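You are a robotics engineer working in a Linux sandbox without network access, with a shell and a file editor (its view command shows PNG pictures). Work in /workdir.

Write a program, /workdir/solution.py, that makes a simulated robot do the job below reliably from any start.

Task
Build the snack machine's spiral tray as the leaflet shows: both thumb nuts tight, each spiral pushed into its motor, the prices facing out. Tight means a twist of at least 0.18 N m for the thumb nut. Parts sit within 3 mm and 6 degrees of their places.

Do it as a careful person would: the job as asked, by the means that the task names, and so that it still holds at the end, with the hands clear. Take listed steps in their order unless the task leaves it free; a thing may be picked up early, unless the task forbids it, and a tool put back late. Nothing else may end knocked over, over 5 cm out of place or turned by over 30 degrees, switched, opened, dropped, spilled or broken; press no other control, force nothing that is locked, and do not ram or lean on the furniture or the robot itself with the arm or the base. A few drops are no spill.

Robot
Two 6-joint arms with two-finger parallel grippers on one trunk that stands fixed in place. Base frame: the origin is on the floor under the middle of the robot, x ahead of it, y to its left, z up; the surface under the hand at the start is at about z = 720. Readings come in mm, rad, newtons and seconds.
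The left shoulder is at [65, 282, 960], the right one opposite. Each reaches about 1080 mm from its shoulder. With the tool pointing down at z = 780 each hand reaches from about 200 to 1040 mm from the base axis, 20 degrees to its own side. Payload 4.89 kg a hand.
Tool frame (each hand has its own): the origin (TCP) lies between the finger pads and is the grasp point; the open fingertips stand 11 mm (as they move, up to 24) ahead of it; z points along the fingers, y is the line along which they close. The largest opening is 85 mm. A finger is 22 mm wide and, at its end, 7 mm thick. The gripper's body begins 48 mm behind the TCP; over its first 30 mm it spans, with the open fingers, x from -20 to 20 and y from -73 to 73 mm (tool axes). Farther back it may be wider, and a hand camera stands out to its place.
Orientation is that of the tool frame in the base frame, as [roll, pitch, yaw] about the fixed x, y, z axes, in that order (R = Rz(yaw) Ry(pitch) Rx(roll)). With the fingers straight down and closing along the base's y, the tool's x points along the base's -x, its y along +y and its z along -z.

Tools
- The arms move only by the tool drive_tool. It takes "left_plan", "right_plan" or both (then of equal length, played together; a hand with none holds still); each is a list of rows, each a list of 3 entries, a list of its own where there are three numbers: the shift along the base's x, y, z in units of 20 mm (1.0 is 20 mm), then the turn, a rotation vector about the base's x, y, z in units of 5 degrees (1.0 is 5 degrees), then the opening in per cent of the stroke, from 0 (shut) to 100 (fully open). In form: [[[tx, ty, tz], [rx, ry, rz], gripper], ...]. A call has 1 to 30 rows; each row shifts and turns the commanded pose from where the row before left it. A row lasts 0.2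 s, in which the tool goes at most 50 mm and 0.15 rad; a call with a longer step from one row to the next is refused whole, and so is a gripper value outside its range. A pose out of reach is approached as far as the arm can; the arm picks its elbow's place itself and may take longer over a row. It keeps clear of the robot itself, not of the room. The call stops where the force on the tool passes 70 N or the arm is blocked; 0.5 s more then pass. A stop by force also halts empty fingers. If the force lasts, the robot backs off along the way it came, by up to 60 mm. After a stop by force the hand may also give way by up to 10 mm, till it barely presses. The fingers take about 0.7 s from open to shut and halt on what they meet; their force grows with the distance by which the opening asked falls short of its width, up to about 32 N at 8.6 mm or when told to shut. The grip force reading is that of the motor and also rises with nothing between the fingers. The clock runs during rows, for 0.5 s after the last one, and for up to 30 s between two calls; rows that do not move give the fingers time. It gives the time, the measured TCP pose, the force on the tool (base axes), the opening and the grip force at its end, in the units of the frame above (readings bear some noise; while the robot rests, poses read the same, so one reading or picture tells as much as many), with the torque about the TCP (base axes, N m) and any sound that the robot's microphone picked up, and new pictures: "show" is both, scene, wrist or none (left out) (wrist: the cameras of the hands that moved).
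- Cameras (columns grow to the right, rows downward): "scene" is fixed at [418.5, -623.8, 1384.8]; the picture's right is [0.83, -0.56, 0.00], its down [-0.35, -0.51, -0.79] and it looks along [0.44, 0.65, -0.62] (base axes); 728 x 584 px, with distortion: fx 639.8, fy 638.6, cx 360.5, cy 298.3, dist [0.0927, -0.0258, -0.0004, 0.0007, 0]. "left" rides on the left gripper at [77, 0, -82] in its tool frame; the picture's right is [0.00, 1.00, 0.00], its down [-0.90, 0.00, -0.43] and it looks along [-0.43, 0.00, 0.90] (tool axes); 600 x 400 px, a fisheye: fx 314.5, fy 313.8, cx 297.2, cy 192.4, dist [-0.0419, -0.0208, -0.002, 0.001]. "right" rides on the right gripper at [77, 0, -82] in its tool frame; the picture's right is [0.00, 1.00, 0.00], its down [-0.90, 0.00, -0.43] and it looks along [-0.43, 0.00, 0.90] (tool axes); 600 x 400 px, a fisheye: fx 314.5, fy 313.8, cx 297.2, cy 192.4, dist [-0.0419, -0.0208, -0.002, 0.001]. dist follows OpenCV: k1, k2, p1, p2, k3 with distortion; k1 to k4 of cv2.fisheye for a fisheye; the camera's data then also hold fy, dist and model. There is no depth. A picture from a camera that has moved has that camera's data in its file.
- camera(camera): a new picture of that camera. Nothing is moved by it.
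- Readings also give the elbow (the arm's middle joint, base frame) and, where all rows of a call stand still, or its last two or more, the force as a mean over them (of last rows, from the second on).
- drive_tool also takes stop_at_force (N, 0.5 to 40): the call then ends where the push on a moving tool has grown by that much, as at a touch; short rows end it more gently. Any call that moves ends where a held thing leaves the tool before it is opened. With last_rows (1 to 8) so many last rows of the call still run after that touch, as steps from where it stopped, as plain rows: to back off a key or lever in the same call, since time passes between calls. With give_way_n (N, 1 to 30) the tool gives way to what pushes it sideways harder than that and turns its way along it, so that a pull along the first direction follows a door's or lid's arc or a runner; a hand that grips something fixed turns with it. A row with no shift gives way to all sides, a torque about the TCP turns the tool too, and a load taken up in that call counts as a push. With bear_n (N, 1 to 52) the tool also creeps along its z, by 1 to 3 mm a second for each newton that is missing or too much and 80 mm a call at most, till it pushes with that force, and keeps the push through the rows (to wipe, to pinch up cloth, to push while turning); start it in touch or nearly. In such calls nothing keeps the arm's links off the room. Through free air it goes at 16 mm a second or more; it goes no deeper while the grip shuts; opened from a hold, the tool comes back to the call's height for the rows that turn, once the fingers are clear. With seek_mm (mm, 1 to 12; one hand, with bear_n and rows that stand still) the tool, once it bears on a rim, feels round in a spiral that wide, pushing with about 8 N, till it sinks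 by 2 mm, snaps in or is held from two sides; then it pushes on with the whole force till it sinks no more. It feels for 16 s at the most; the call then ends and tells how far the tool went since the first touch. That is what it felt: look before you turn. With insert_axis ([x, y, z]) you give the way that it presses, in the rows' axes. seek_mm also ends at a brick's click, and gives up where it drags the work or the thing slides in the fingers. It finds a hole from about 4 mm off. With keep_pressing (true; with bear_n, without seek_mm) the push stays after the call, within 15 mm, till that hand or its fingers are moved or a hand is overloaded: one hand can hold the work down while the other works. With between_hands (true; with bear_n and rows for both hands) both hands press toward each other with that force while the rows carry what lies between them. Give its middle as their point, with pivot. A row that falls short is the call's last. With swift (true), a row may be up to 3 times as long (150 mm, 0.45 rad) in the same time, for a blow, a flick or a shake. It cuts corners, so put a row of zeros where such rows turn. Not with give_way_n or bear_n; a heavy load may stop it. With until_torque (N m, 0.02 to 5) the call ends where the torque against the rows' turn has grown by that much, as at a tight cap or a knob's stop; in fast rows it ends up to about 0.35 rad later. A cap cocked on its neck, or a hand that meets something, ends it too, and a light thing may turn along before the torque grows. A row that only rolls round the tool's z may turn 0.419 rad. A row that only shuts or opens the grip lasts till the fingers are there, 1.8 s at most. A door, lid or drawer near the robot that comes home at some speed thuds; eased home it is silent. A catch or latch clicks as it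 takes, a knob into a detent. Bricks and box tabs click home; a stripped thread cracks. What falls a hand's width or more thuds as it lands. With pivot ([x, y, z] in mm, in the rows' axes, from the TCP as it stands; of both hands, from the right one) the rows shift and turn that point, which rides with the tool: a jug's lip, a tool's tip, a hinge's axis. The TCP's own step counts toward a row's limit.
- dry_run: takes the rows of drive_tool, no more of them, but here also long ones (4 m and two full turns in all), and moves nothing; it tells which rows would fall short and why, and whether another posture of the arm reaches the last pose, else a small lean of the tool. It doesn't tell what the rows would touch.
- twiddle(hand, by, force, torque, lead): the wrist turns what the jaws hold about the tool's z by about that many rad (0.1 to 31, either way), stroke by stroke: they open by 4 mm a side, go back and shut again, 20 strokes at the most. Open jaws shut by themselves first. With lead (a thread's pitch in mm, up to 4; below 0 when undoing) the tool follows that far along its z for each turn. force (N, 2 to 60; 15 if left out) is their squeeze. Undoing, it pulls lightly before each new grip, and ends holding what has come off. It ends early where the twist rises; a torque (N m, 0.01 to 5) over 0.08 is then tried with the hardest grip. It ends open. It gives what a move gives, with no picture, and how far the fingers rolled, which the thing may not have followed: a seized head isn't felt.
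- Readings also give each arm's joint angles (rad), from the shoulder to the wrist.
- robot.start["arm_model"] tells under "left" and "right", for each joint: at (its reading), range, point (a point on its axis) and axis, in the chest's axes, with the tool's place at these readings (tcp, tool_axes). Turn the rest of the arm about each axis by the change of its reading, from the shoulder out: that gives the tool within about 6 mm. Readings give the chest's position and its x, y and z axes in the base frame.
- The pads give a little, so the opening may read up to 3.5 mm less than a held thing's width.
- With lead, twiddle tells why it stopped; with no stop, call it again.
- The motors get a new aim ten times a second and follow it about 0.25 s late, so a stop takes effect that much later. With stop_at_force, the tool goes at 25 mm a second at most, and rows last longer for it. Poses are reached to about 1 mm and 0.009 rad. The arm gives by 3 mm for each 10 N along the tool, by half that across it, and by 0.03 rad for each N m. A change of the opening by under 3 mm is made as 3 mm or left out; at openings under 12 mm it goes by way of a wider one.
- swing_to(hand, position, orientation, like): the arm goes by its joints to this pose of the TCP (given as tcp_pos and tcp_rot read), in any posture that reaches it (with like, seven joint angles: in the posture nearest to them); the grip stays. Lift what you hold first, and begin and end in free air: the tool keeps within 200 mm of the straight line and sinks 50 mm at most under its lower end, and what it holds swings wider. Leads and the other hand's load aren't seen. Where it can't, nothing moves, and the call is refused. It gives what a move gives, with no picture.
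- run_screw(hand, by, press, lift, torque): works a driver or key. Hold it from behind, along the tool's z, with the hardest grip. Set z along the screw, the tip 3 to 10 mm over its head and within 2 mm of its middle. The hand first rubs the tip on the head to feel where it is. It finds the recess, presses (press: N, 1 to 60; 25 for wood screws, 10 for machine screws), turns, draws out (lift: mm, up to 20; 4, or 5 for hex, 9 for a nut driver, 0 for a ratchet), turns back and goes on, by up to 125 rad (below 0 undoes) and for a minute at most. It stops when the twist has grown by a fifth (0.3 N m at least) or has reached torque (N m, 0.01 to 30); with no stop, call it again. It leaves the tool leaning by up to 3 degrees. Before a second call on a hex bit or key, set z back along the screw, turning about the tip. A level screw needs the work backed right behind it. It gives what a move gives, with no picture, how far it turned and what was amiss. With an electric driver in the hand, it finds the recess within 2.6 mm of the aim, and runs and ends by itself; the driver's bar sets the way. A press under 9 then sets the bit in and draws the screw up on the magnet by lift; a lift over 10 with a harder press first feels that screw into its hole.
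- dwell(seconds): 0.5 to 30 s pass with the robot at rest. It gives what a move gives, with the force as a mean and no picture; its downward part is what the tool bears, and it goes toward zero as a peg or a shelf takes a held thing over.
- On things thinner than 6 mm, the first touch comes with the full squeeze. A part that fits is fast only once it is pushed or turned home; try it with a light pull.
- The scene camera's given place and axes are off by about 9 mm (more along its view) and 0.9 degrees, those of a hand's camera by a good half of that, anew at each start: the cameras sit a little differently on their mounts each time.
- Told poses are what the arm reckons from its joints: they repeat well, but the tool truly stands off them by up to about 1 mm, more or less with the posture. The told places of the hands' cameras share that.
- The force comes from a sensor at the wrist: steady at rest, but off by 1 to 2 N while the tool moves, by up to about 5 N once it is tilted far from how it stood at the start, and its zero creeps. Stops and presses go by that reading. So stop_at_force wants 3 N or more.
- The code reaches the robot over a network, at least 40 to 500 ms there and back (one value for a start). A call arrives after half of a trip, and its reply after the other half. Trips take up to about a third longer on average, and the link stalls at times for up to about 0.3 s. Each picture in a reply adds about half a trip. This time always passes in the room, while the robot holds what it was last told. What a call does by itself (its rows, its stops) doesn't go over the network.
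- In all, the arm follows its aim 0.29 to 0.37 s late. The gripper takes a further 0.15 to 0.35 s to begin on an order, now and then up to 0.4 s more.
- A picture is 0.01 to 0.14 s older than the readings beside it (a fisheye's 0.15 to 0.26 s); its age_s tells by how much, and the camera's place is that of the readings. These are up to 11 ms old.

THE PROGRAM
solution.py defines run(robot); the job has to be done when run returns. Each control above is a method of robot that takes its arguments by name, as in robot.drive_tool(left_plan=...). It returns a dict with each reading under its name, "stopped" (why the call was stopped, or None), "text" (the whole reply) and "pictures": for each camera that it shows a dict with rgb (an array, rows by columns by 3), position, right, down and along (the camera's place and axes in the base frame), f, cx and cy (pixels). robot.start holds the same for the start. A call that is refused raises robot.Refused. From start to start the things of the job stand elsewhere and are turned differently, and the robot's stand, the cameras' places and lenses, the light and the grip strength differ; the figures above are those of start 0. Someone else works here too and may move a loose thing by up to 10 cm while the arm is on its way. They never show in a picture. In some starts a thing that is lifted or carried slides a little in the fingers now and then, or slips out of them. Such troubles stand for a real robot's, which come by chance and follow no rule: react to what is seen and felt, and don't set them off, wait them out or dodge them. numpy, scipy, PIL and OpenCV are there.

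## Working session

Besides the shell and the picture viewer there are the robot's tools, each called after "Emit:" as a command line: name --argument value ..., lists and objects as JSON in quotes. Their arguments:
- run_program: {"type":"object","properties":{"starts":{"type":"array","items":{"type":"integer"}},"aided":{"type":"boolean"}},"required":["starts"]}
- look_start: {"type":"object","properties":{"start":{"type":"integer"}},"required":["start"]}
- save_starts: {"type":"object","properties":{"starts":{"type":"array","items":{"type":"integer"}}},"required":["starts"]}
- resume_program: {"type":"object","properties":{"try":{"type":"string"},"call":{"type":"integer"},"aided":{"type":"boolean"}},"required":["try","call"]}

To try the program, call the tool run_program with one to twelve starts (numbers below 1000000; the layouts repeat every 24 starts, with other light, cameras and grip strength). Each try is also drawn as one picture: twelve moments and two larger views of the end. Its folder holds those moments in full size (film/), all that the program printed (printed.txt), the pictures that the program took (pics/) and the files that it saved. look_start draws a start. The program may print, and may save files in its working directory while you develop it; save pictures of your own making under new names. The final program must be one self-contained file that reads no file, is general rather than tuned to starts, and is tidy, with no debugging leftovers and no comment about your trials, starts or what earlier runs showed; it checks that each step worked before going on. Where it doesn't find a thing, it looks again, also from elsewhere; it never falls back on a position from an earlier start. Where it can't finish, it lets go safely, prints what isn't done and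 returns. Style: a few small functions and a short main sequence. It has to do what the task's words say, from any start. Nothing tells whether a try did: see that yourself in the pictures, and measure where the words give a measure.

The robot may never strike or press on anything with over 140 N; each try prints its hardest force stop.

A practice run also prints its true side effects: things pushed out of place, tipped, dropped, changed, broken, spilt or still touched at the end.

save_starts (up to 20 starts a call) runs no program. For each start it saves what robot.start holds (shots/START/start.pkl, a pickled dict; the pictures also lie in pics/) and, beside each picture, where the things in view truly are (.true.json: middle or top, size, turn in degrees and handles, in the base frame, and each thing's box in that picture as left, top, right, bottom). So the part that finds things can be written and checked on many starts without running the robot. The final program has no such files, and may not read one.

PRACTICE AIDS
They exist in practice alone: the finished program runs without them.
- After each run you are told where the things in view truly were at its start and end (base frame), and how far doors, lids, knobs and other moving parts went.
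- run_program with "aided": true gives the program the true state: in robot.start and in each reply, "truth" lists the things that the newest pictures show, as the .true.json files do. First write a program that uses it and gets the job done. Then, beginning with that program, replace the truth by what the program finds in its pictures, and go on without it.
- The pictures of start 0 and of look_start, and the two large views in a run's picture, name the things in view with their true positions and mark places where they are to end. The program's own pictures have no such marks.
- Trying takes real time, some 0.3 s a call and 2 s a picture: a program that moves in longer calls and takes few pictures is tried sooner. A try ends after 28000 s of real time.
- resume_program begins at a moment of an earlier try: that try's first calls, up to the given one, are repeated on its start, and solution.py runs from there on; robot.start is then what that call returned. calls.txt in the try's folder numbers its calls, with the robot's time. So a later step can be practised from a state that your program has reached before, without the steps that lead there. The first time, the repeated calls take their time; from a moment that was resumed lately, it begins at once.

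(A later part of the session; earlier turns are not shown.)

View /workdir/pics/m0.png

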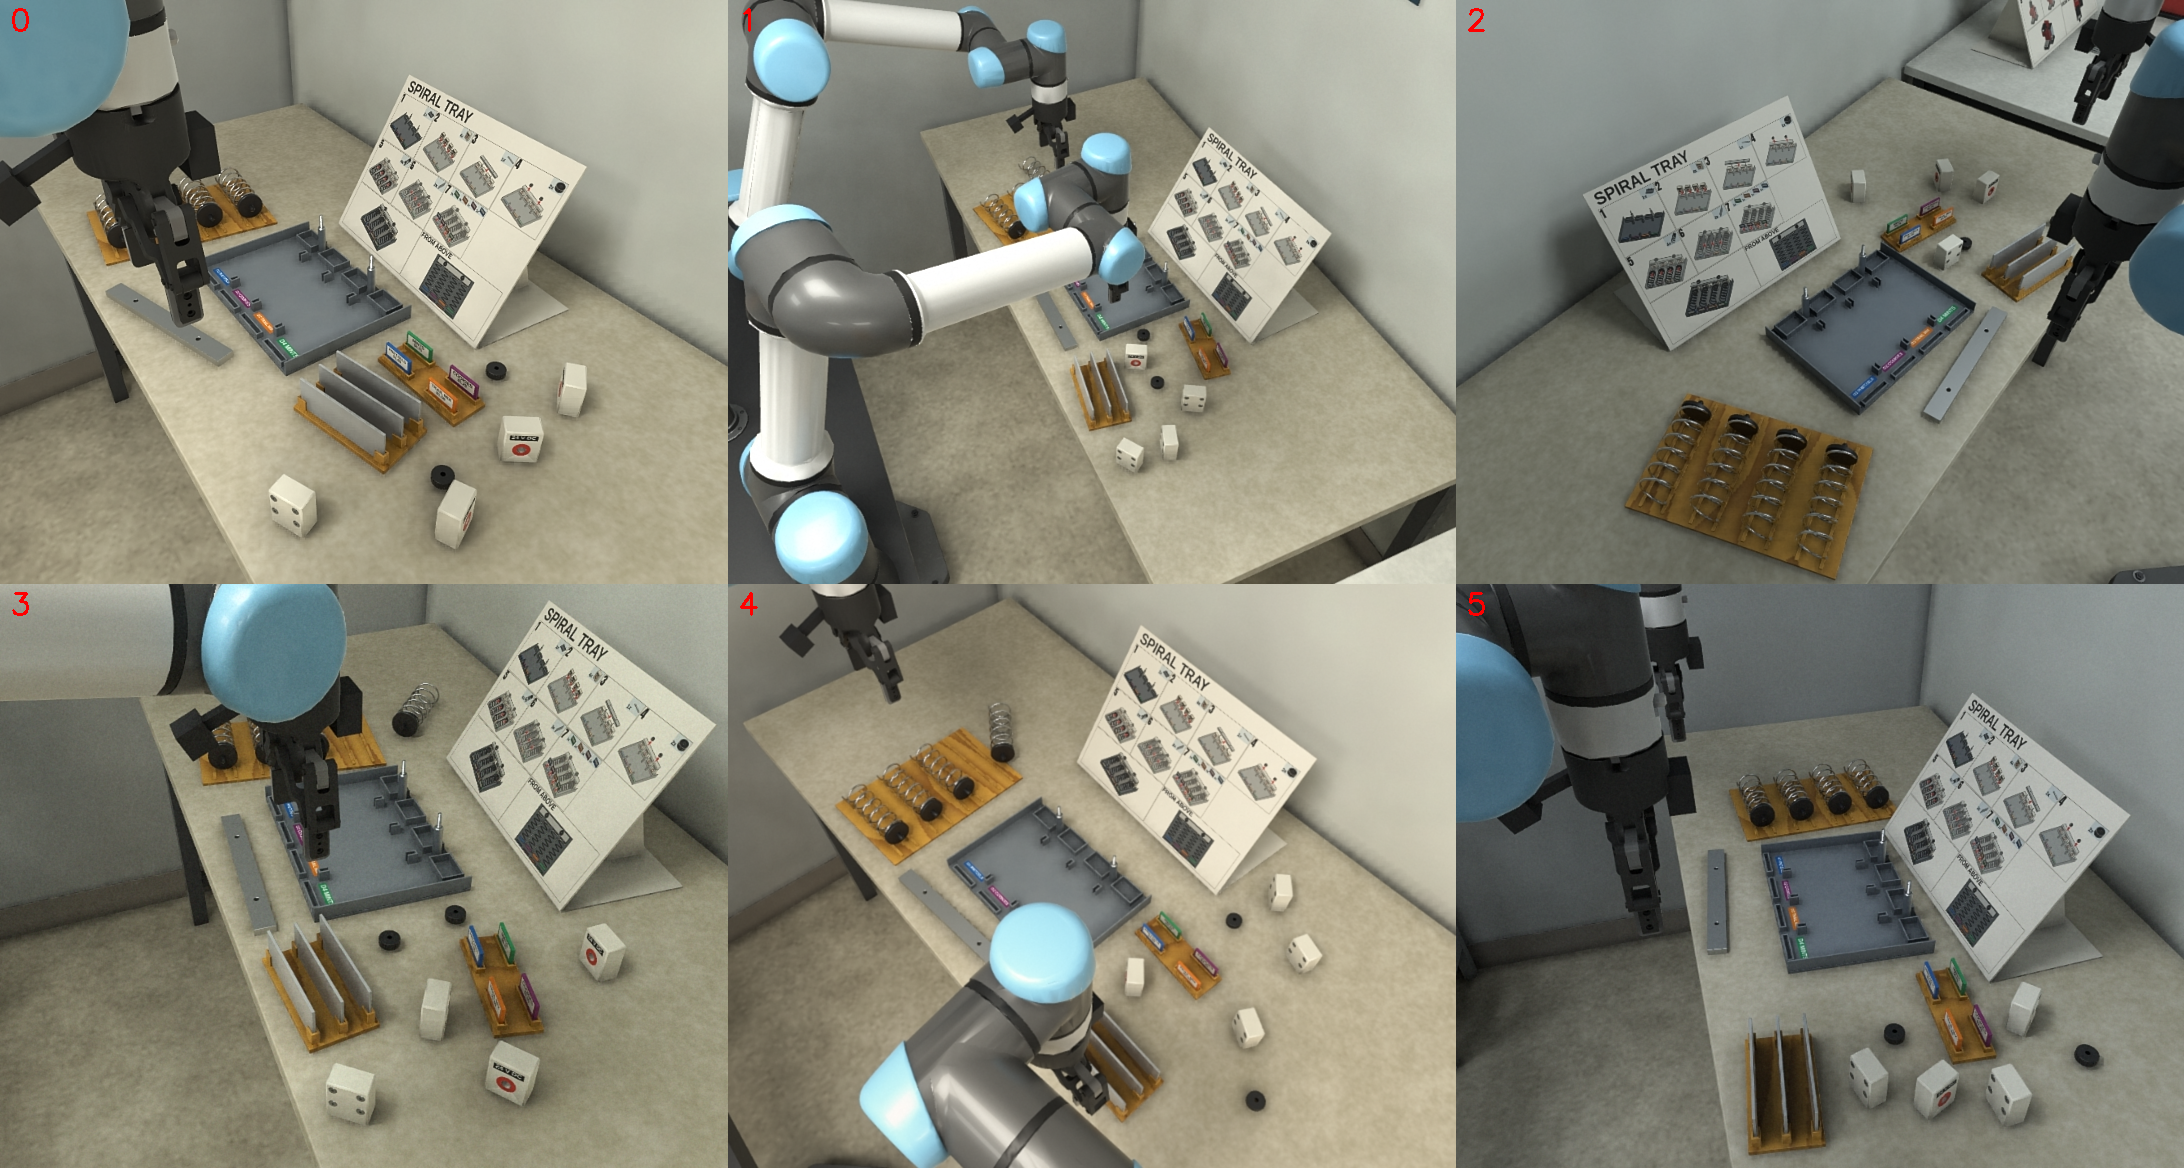

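View /workdir/pics/m1.png

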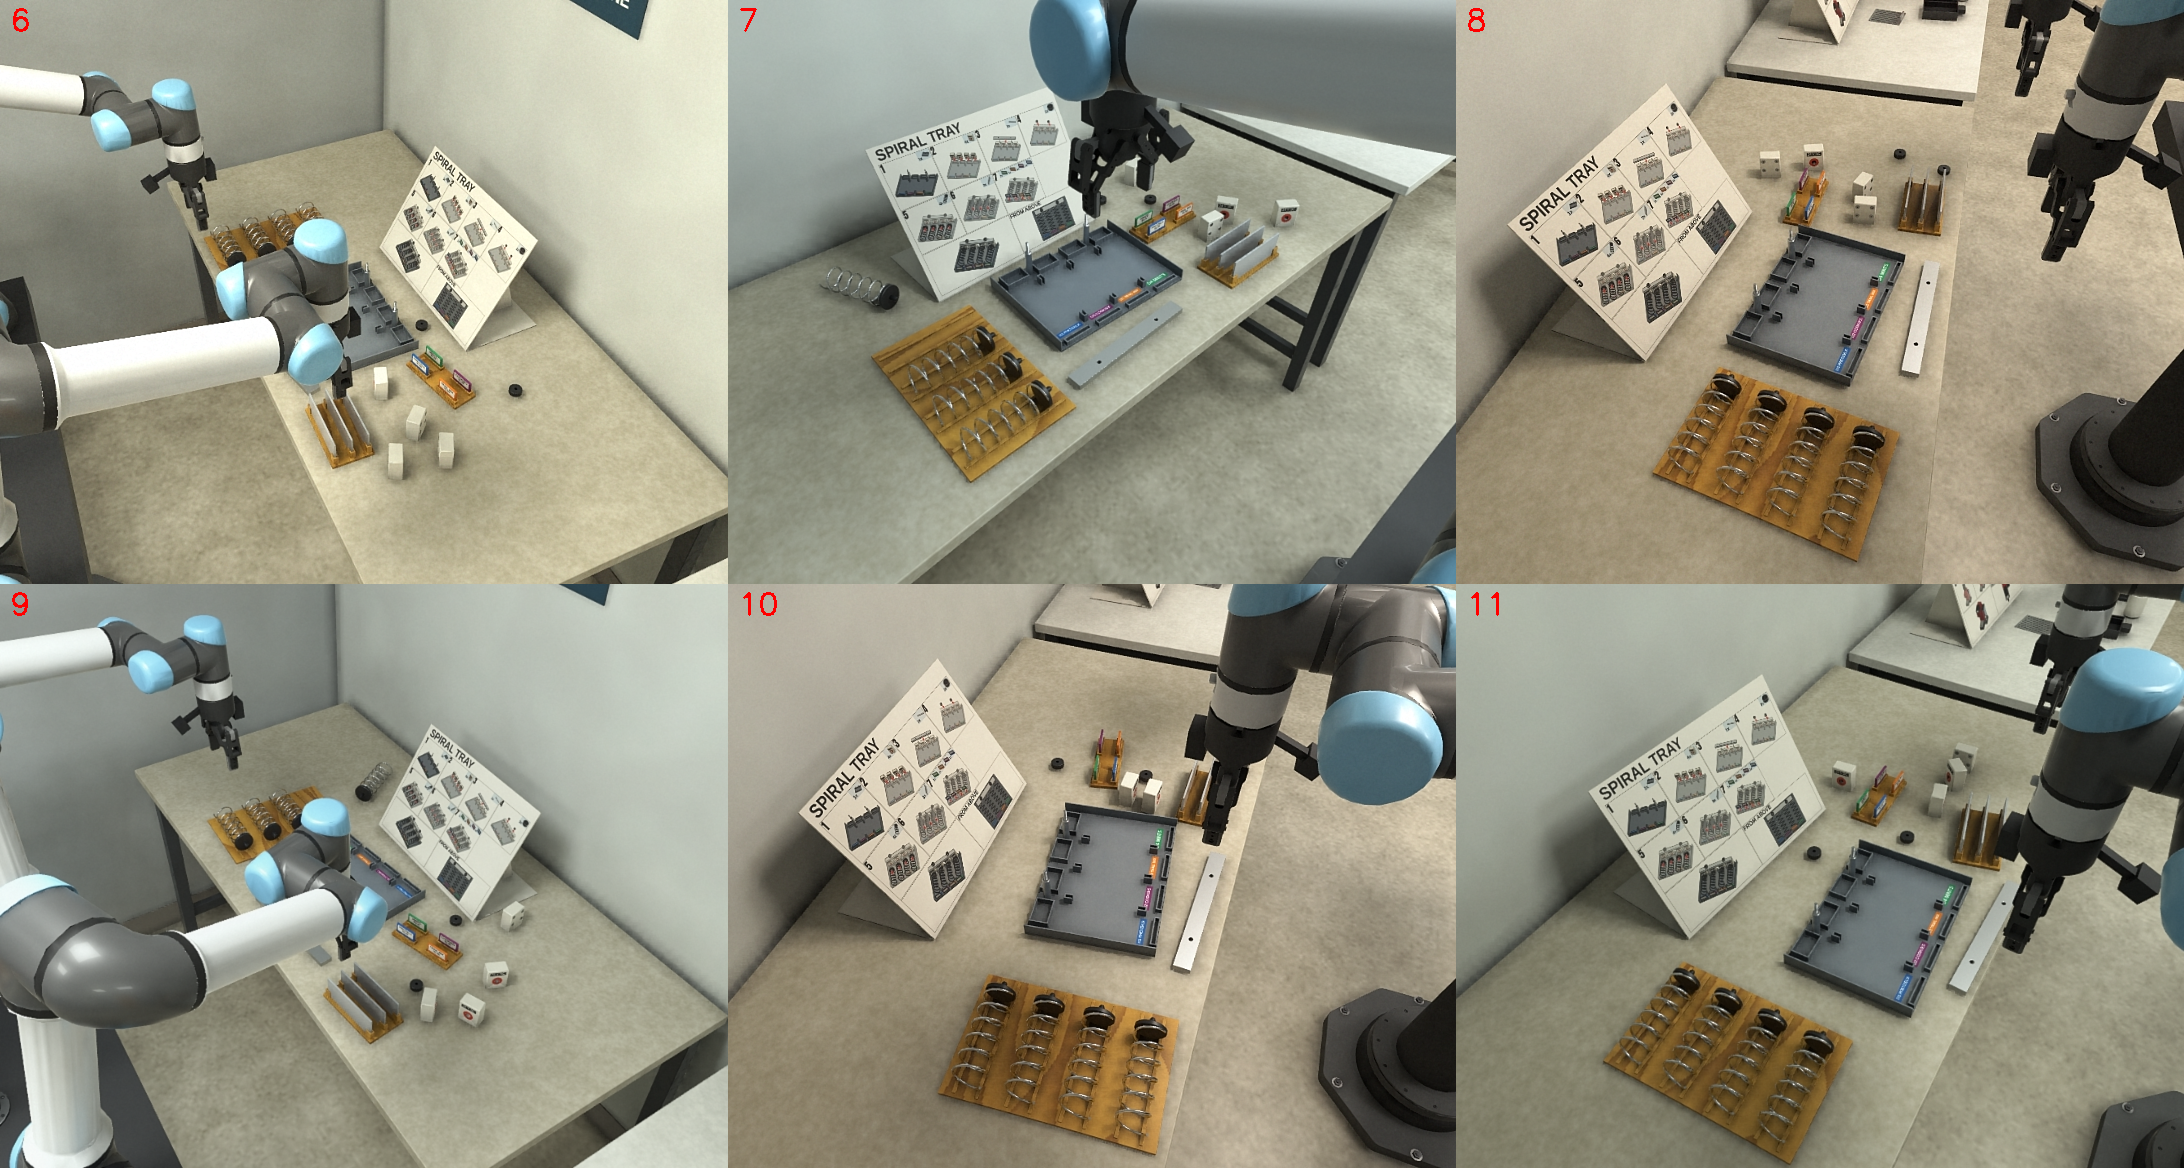

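View /workdir/pics/m2.png

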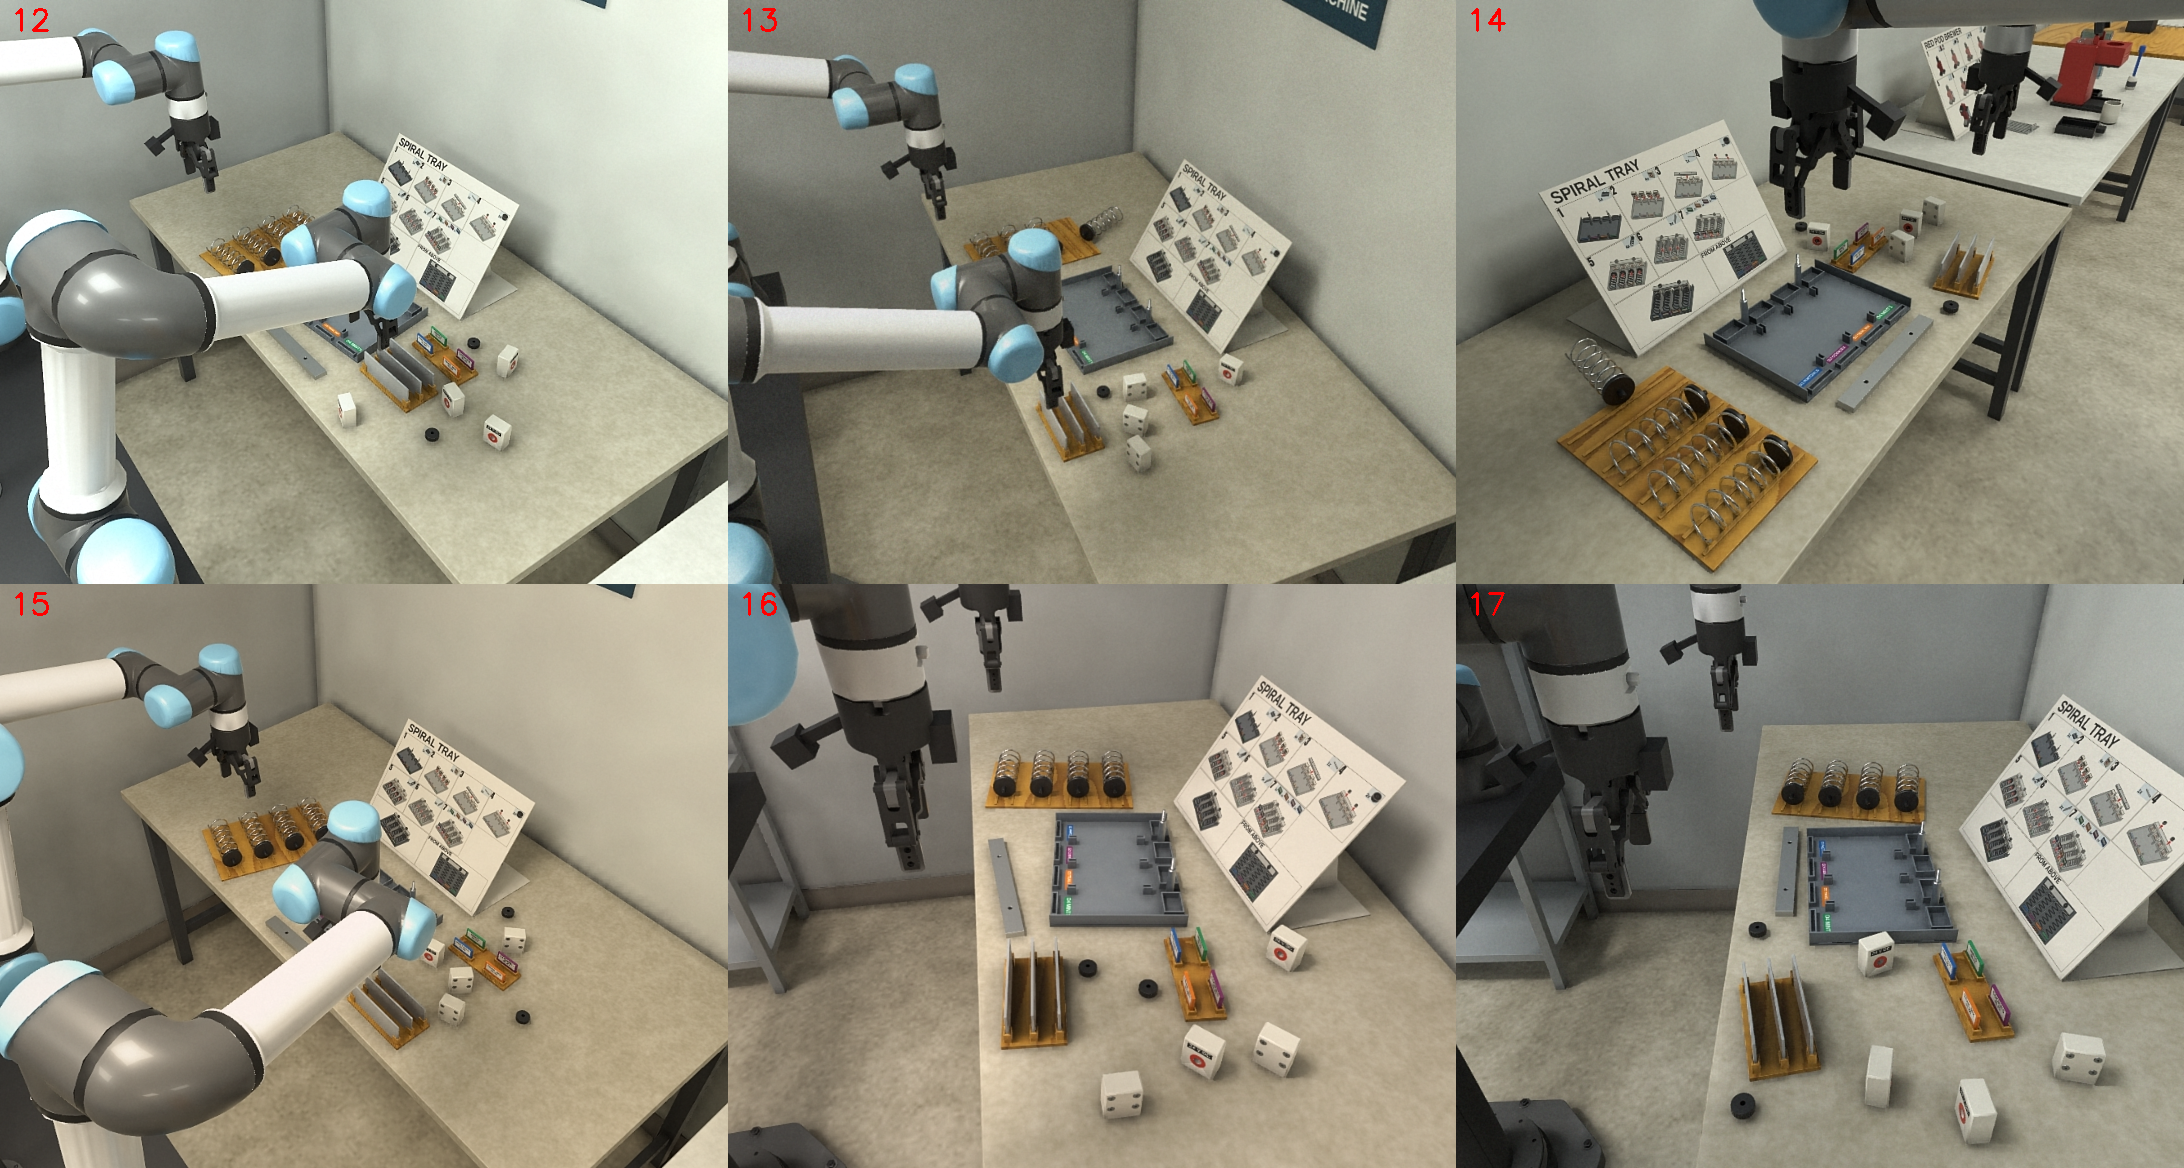

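View /workdir/pics/m3.png

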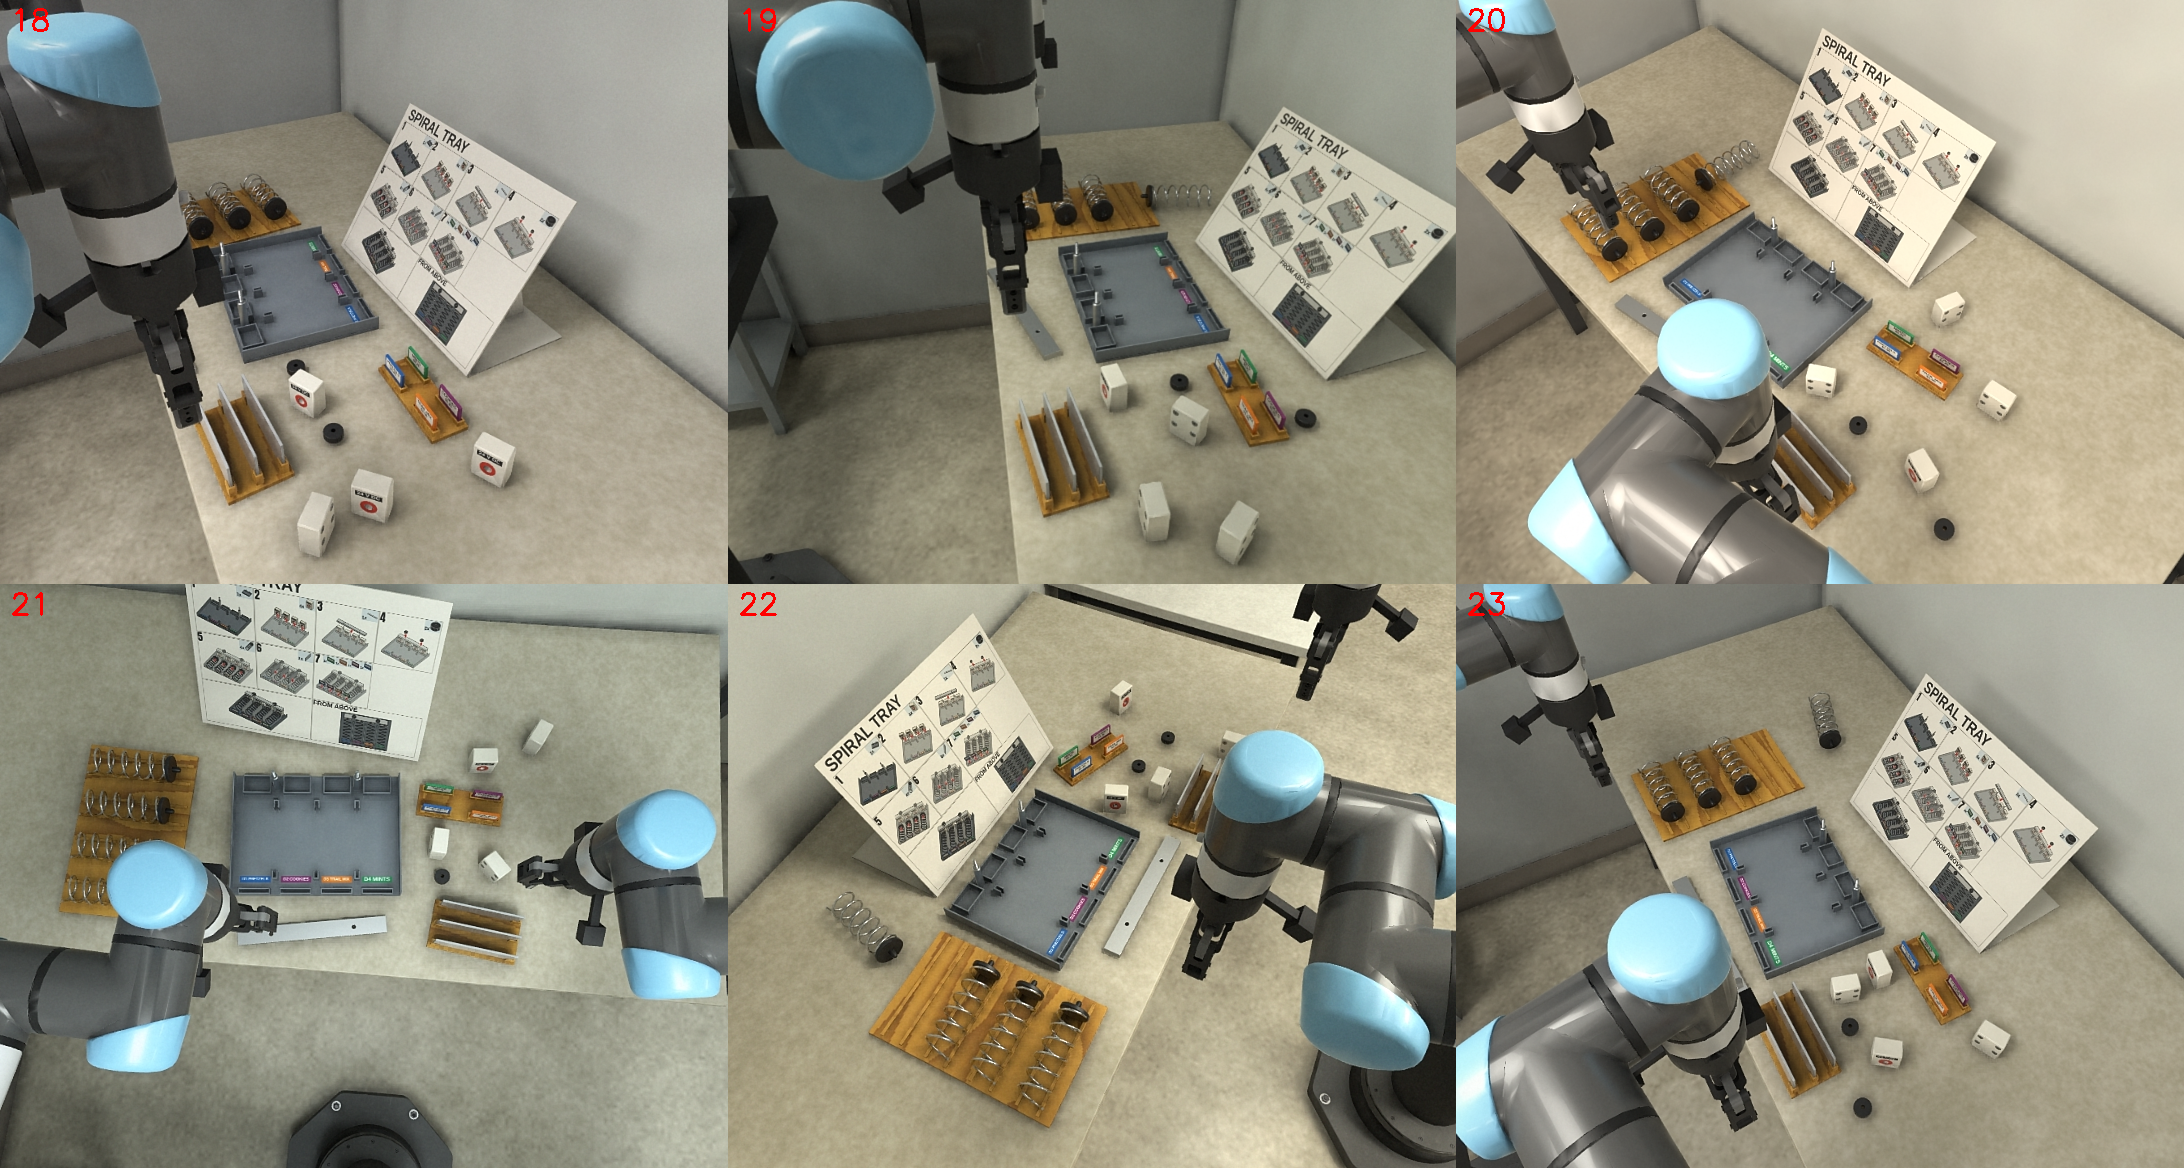

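```bash
cd /workdir; cat > solution.py <<'E'
import numpy as np, cv2, pickle
from scipy.spatial.transform import Rotation as Rot

def down(yaw, pitch=0.0):
    # yaw: direction in which the camera faces (0 = +x); pitch tilts the fingers forward
    return (Rot.from_euler('z', yaw) * Rot.from_euler('y', -pitch)).as_matrix() @ np.diag([-1., 1, -1])

class Arm:
    def __init__(s, robot, side):
        s.robot, s.side, s.grip = robot, side, 100
        s.take(robot.start)
    def take(s, r):
        s.r = r
        s.p = np.array(r[s.side + '_tcp_pos'], float)
        s.R = Rot.from_euler('xyz', r[s.side + '_tcp_rot']).as_matrix()
    def go(s, p, R=None, **kw):
        R = s.R if R is None else R
        d = np.array(p, float) - s.p
        w = Rot.from_matrix(R @ s.R.T).as_rotvec()
        n = max(1, int(np.ceil(np.linalg.norm(d) / 45)), int(np.ceil(np.linalg.norm(w) / 0.14)))
        rows = [[list(d / n / 20), list(np.degrees(w) / n / 5), s.grip]] * n
        while rows:
            r = s.robot.drive_tool(**{s.side + '_plan': rows[:30]}, **kw)
            rows = rows[30:]
        s.take(r)
        print(s.side, np.round(p), '->', s.p, r['stopped'], r['time_s'])
        return r

def run(robot):
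    L, R = Arm(robot, 'left'), Arm(robot, 'right')
    out = []
    def snap(a, name):
        r = robot.camera(camera=a.side)
        print(name, r['text'], r.keys())
        out.append((name, r))
    print(robot.start['truth'])
    L.go([800, 170, 1000], down(0, 0.5)); snap(L, 'leaf')
    L.go([900, 250, 1000], down(0, 0.5)); snap(L, 'leaf')
    L.go([900, 100, 1000], down(0, 0.5)); snap(L, 'leaf')
    L.go([900, 250, 900], down(0, 0.5)); snap(L, 'leaf')
    L.go([900, 100, 900], down(0, 0.5)); snap(L, 'leaf')
    L.go([800, 136, 900], down(0, -0.3)); snap(L, 'tray')
    L.go([850, 136, 850], down(0, 0)); snap(L, 'tray')
    L.go([720, 136, 820], down(0, 0)); snap(L, 'tray')
    L.go([700, 480, 850], down(0, 0)); snap(L, 'spiral')
    L.go([630, 420, 810], down(0, 0)); snap(L, 'spiral')
    R.go([860, -150, 830], down(0, 0)); snap(R, 'tags')
    R.go([740, -150, 850], down(0, 0)); snap(R, 'div')
    R.go([860, -304, 810], down(0.6, 0)); snap(R, 'motor')
    pickle.dump(out, open('snaps.pkl', 'wb'))
E
```

```text
(no output)
```

Emit:
run_program --starts '[0]' --aided true

```text
start 0: the program ran to its end; ended at 28 s after 26 calls; force stops 0; side effects: none; picture: runs/003_start0/film.png
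truly, at the start (base frame, mm): spiral tray middle [815.0, 136.0, 763.0], turned -89.0 degrees; spiral motor middle [745.0, -340.0, 748.0], turned 26.0 degrees; spiral motor middle [600.0, -231.0, 748.0], turned 113.0 degrees; spiral motor middle [880.0, -304.0, 748.0], turned -36.0 degrees; spiral motor middle [999.0, -281.0, 748.0], turned -140.0 degrees; clamp bar middle [604.0, 184.0, 726.0], turned -72.0 degrees; wire spiral middle [627.0, 492.0, 750.0], turned 173.0 degrees; wire spiral middle [706.0, 483.0, 750.0], turned 173.0 degrees; wire spiral middle [786.0, 474.0, 750.0], turned 173.0 degrees; wire spiral middle [865.0, 465.0, 750.0], turned 173.0 degrees; lane divider middle [710.0, -158.0, 754.0], turned 15.0 degrees; lane divider middle [744.0, -149.0, 754.0], turned 15.0 degrees; lane divider middle [778.0, -141.0, 754.0], turned 15.0 degrees; blue price tag middle [843.0, -103.0, 744.0], turned -86.0 degrees; purple price tag middle [889.0, -191.0, 744.0], turned -86.0 degrees; orange price tag middle [849.0, -193.0, 744.0], turned -86.0 degrees
truly, at the end (base frame, mm): spiral tray middle [815.0, 136.0, 763.0], turned -89.0 degrees; spiral motor middle [745.0, -340.0, 748.0], turned 26.0 degrees; spiral motor middle [600.0, -231.0, 748.0], turned 113.0 degrees; spiral motor middle [880.0, -304.0, 748.0], turned -36.0 degrees; spiral motor middle [999.0, -281.0, 748.0], turned -140.0 degrees; clamp bar middle [604.0, 184.0, 726.0], turned -72.0 degrees; wire spiral middle [627.0, 492.0, 750.0], turned 173.0 degrees; wire spiral middle [706.0, 483.0, 750.0], turned 173.0 degrees; wire spiral middle [786.0, 474.0, 750.0], turned 173.0 degrees; wire spiral middle [865.0, 465.0, 750.0], turned 173.0 degrees; lane divider middle [710.0, -158.0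, 754.0], turned 15.0 degrees; lane divider middle [744.0, -149.0, 754.0], turned 15.0 degrees; lane divider middle [778.0, -141.0, 754.0], turned 15.0 degrees; blue price tag middle [843.0, -103.0, 744.0], turned -86.0 degrees; purple price tag middle [889.0, -191.0, 744.0], turned -86.0 degrees; green price tag middle [883.0, -101.0, 744.0], turned -86.0 degrees
': 'lane divider', 'centre': [710.0, -158.0, 754.0], 'size': [4.0, 144.0, 52.0], 'yaw': 15.0, 'tilt': 0, 'foot_top_z': [728.0, 780.0]}, {'name': 'lane divider', 'centre': [744.0, -149.0, 754.0], 'size': [4.0, 144.0, 52.0], 'yaw': 15.0, 'tilt': 0, 'foot_top_z': [728.0, 780.0]}, {'name': 'lane divider', 'centre': [778.0, -141.0, 754.0], 'size': [4.0, 144.0, 52.0], 'yaw': 15.0, 'tilt': 0, 'foot_top_z': [728.0, 780.0]}, {'name': 'blue price tag', 'centre': [843.0, -103.0, 744.0], 'size': [52.0, 5.0, 32.0], 'yaw': -86.0, 'tilt': 0, 'foot_top_z': [728.0, 760.0]}, {'name': 'purple price tag', 'centre': [889.0, -191.0, 744.0], 'size': [52.0, 5.0, 32.0], 'yaw': -86.0, 'tilt': 0, 'foot_top_z': [728.0, 760.0]}, {'name': 'orange price tag', 'centre': [849.0, -193.0, 744.0], 'size': [52.0, 5.0, 32.0], 'yaw': -86.0, 'tilt': 0, 'foot_top_z': [728.0, 760.0]}]
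left [ 800  170 1000] -> [800.4 169.8 999.7] None 2.2
leaf taken dict_keys(['stopped', 'text', 'taken', 'truth', 'pictures'])
left [ 900  250 1000] -> [ 899.5  250.2 1000.3] None 4.0
leaf taken dict_keys(['stopped', 'text', 'taken', 'truth', 'pictures'])
left [ 900  100 1000] -> [900.2 100.5 999.5] None 6.0
leaf taken dict_keys(['stopped', 'text', 'taken', 'truth', 'pictures'])
left [900 250 900] -> [899.4 250.  900.6] None 7.9
leaf taken dict_keys(['stopped', 'text', 'taken', 'truth', 'pictures'])
left [900 100 900] -> [900.8  99.8 899.5] None 9.9
leaf taken dict_keys(['stopped', 'text', 'taken', 'truth', 'pictures'])
left [800 136 900] -> [799.9 135.7 900.1] None 12.2
tray taken dict_keys(['stopped', 'text', 'taken', 'truth', 'pictures'])
left [850 136 850] -> [849.9 136.1 850.1] None 14.0
tray taken dict_keys(['stopped', 'text', 'taken', 'truth', 'pictures'])
left [720 136 820] -> [719.8 136.4 819.7] None 15.9
tray taken dict_keys(['stopped', 'text', 'taken', 'truth', 'pictures'])
left [700 480 850] -> [699.7 480.2 850.8] None 18.6
spiral taken dict_keys(['stopped', 'text', 'taken', 'truth', 'pictures'])
left [630 420 810] -> [630.4 420.3 809.3] None 20.4
spiral taken dict_keys(['stopped', 'text', 'taken', 'truth', 'pictures'])
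right [ 860 -150  830] -> [ 859.4 -149.6  829.6] None 23.6
tags taken dict_keys(['stopped', 'text', 'taken', 'truth', 'pictures'])
right [ 740 -150  850] -> [ 740.3 -150.2  850.6] None 25.4
div taken dict_keys(['stopped', 'text', 'taken', 'truth', 'pictures'])
right [ 860 -304  810] -> [ 860.1 -303.9  809.5] None 27.5
motor taken dict_keys(['stopped', 'text', 'taken', 'truth', 'pictures'])
```

```bash
cd /workdir; ls -R runs/003_start0 | head -70; cat runs/003_start0/calls.txt | head -8; python3 - <<'E'
import pickle,cv2,numpy as np
o=pickle.load(open('runs/003_start0/snaps.pkl','rb'))
ims=[cv2.resize(list(r['pictures'].values())[0]['rgb'][:,:,::-1],None,fx=1.6,fy=1.6,interpolation=cv2.INTER_CUBIC) for n,r in o]
cv2.imwrite('pics/a.png',np.vstack([np.hstack(ims[1:3]),np.hstack(ims[3:5])]))
cv2.imwrite('pics/b.png',np.vstack([np.hstack(ims[5:7]),np.hstack(ims[7:9])]))
cv2.imwrite('pics/c.png',np.vstack([np.hstack(ims[9:11]),np.hstack(ims[11:13])]))
for n,r in o: print(n,[t['name'] for t in r['truth']])
E
```

```text
runs/003_start0:
calls.txt
film
film.png
pics
printed.txt
snaps.pkl
solution.py

runs/003_start0/film:
00_0s.png
01_0s.png
02_6s.png
03_6s.png
04_12s.png
05_12s.png
06_19s.png
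07_19s.png
08_24s.png
09_24s.png
10_28s.png
11_28s.png

runs/003_start0/pics:
000_left.json
000_left.png
000_right.json
000_right.png
000_scene.json
000_scene.png
002_left.json
002_left.png
004_left.json
004_left.png
007_left.json
007_left.png
009_left.json
009_left.png
011_left.json
011_left.png
014_left.json
014_left.png
016_left.json
016_left.png
018_left.json
018_left.png
021_left.json
021_left.png
023_left.json
023_left.png
025_right.json
025_right.png
028_right.json
028_right.png
030_right.json
030_right.png
1 2.2 s drive_tool
2 2.4 s camera
3 4.0 s drive_tool
4 4.2 s camera
5 6.0 s drive_tool
6 6.2 s camera
7 7.9 s drive_tool
8 8.1 s camera
leaf ['spiral tray', 'spiral motor', 'spiral motor', 'spiral motor', 'spiral motor', 'clamp bar', 'wire spiral', 'wire spiral', 'wire spiral', 'wire spiral', 'lane divider', 'lane divider', 'lane divider', 'blue price tag', 'purple price tag', 'orange price tag']
leaf ['spiral tray', 'spiral motor', 'spiral motor', 'spiral motor', 'spiral motor', 'clamp bar', 'wire spiral', 'wire spiral', 'wire spiral', 'wire spiral', 'lane divider', 'lane divider', 'lane divider', 'blue price tag', 'purple price tag', 'orange price tag']
leaf ['spiral tray', 'spiral motor', 'spiral motor', 'spiral motor', 'spiral motor', 'clamp bar', 'wire spiral', 'wire spiral', 'wire spiral', 'wire spiral', 'lane divider', 'lane divider', 'lane divider', 'blue price tag', 'purple price tag', 'orange price tag']
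leaf ['spiral tray', 'spiral motor', 'spiral motor', 'spiral motor', 'spiral motor', 'clamp bar', 'wire spiral', 'wire spiral', 'wire spiral', 'wire spiral', 'lane divider', 'lane divider', 'lane divider', 'blue price tag', 'purple price tag', 'orange price tag']
leaf ['spiral tray', 'spiral motor', 'spiral motor', 'spiral motor', 'spiral motor', 'clamp bar', 'wire spiral', 'wire spiral', 'wire spiral', 'wire spiral', 'lane divider', 'lane divider', 'lane divider', 'blue price tag', 'purple price tag', 'orange price tag']
tray ['spiral tray', 'spiral motor', 'spiral motor', 'spiral motor', 'spiral motor', 'clamp bar', 'wire spiral', 'wire spiral', 'wire spiral', 'wire spiral', 'lane divider', 'lane divider', 'lane divider', 'blue price tag', 'purple price tag', 'orange price tag']
tray ['spiral tray', 'spiral motor', 'spiral motor', 'spiral motor', 'spiral motor', 'clamp bar', 'wire spiral', 'wire spiral', 'wire spiral', 'wire spiral', 'lane divider', 'lane divider', 'lane divider', 'blue price tag', 'purple price tag', 'orange price tag']
tray ['spiral tray', 'spiral motor', 'spiral motor', 'spiral motor', 'spiral motor', 'clamp bar', 'wire spiral', 'wire spiral', 'wire spiral', 'wire spiral', 'lane divider', 'lane divider', 'lane divider', 'blue price tag', 'purple price tag', 'orange price tag']
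spiral ['spiral tray', 'spiral motor', 'spiral motor', 'spiral motor', 'spiral motor', 'clamp bar', 'wire spiral', 'wire spiral', 'wire spiral', 'wire spiral', 'lane divider', 'lane divider', 'lane divider', 'blue price tag', 'purple price tag', 'orange price tag']
spiral ['spiral tray', 'spiral motor', 'spiral motor', 'spiral motor', 'spiral motor', 'clamp bar', 'wire spiral', 'wire spiral', 'wire spiral', 'wire spiral', 'lane divider', 'lane divider', 'lane divider', 'blue price tag', 'purple price tag', 'orange price tag']
tags ['spiral tray', 'spiral motor', 'spiral motor', 'spiral motor', 'spiral motor', 'clamp bar', 'wire spiral', 'wire spiral', 'wire spiral', 'wire spiral', 'lane divider', 'lane divider', 'lane divider', 'blue price tag', 'purple price tag', 'orange price tag']
div ['spiral tray', 'spiral motor', 'spiral motor', 'spiral motor', 'spiral motor', 'clamp bar', 'wire spiral', 'wire spiral', 'wire spiral', 'wire spiral', 'lane divider', 'lane divider', 'lane divider', 'blue price tag', 'purple price tag', 'orange price tag']
motor ['spiral tray', 'spiral motor', 'spiral motor', 'spiral motor', 'spiral motor', 'clamp bar', 'wire spiral', 'wire spiral', 'wire spiral', 'wire spiral', 'lane divider', 'lane divider', 'lane divider', 'blue price tag', 'purple price tag', 'orange price tag']
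```

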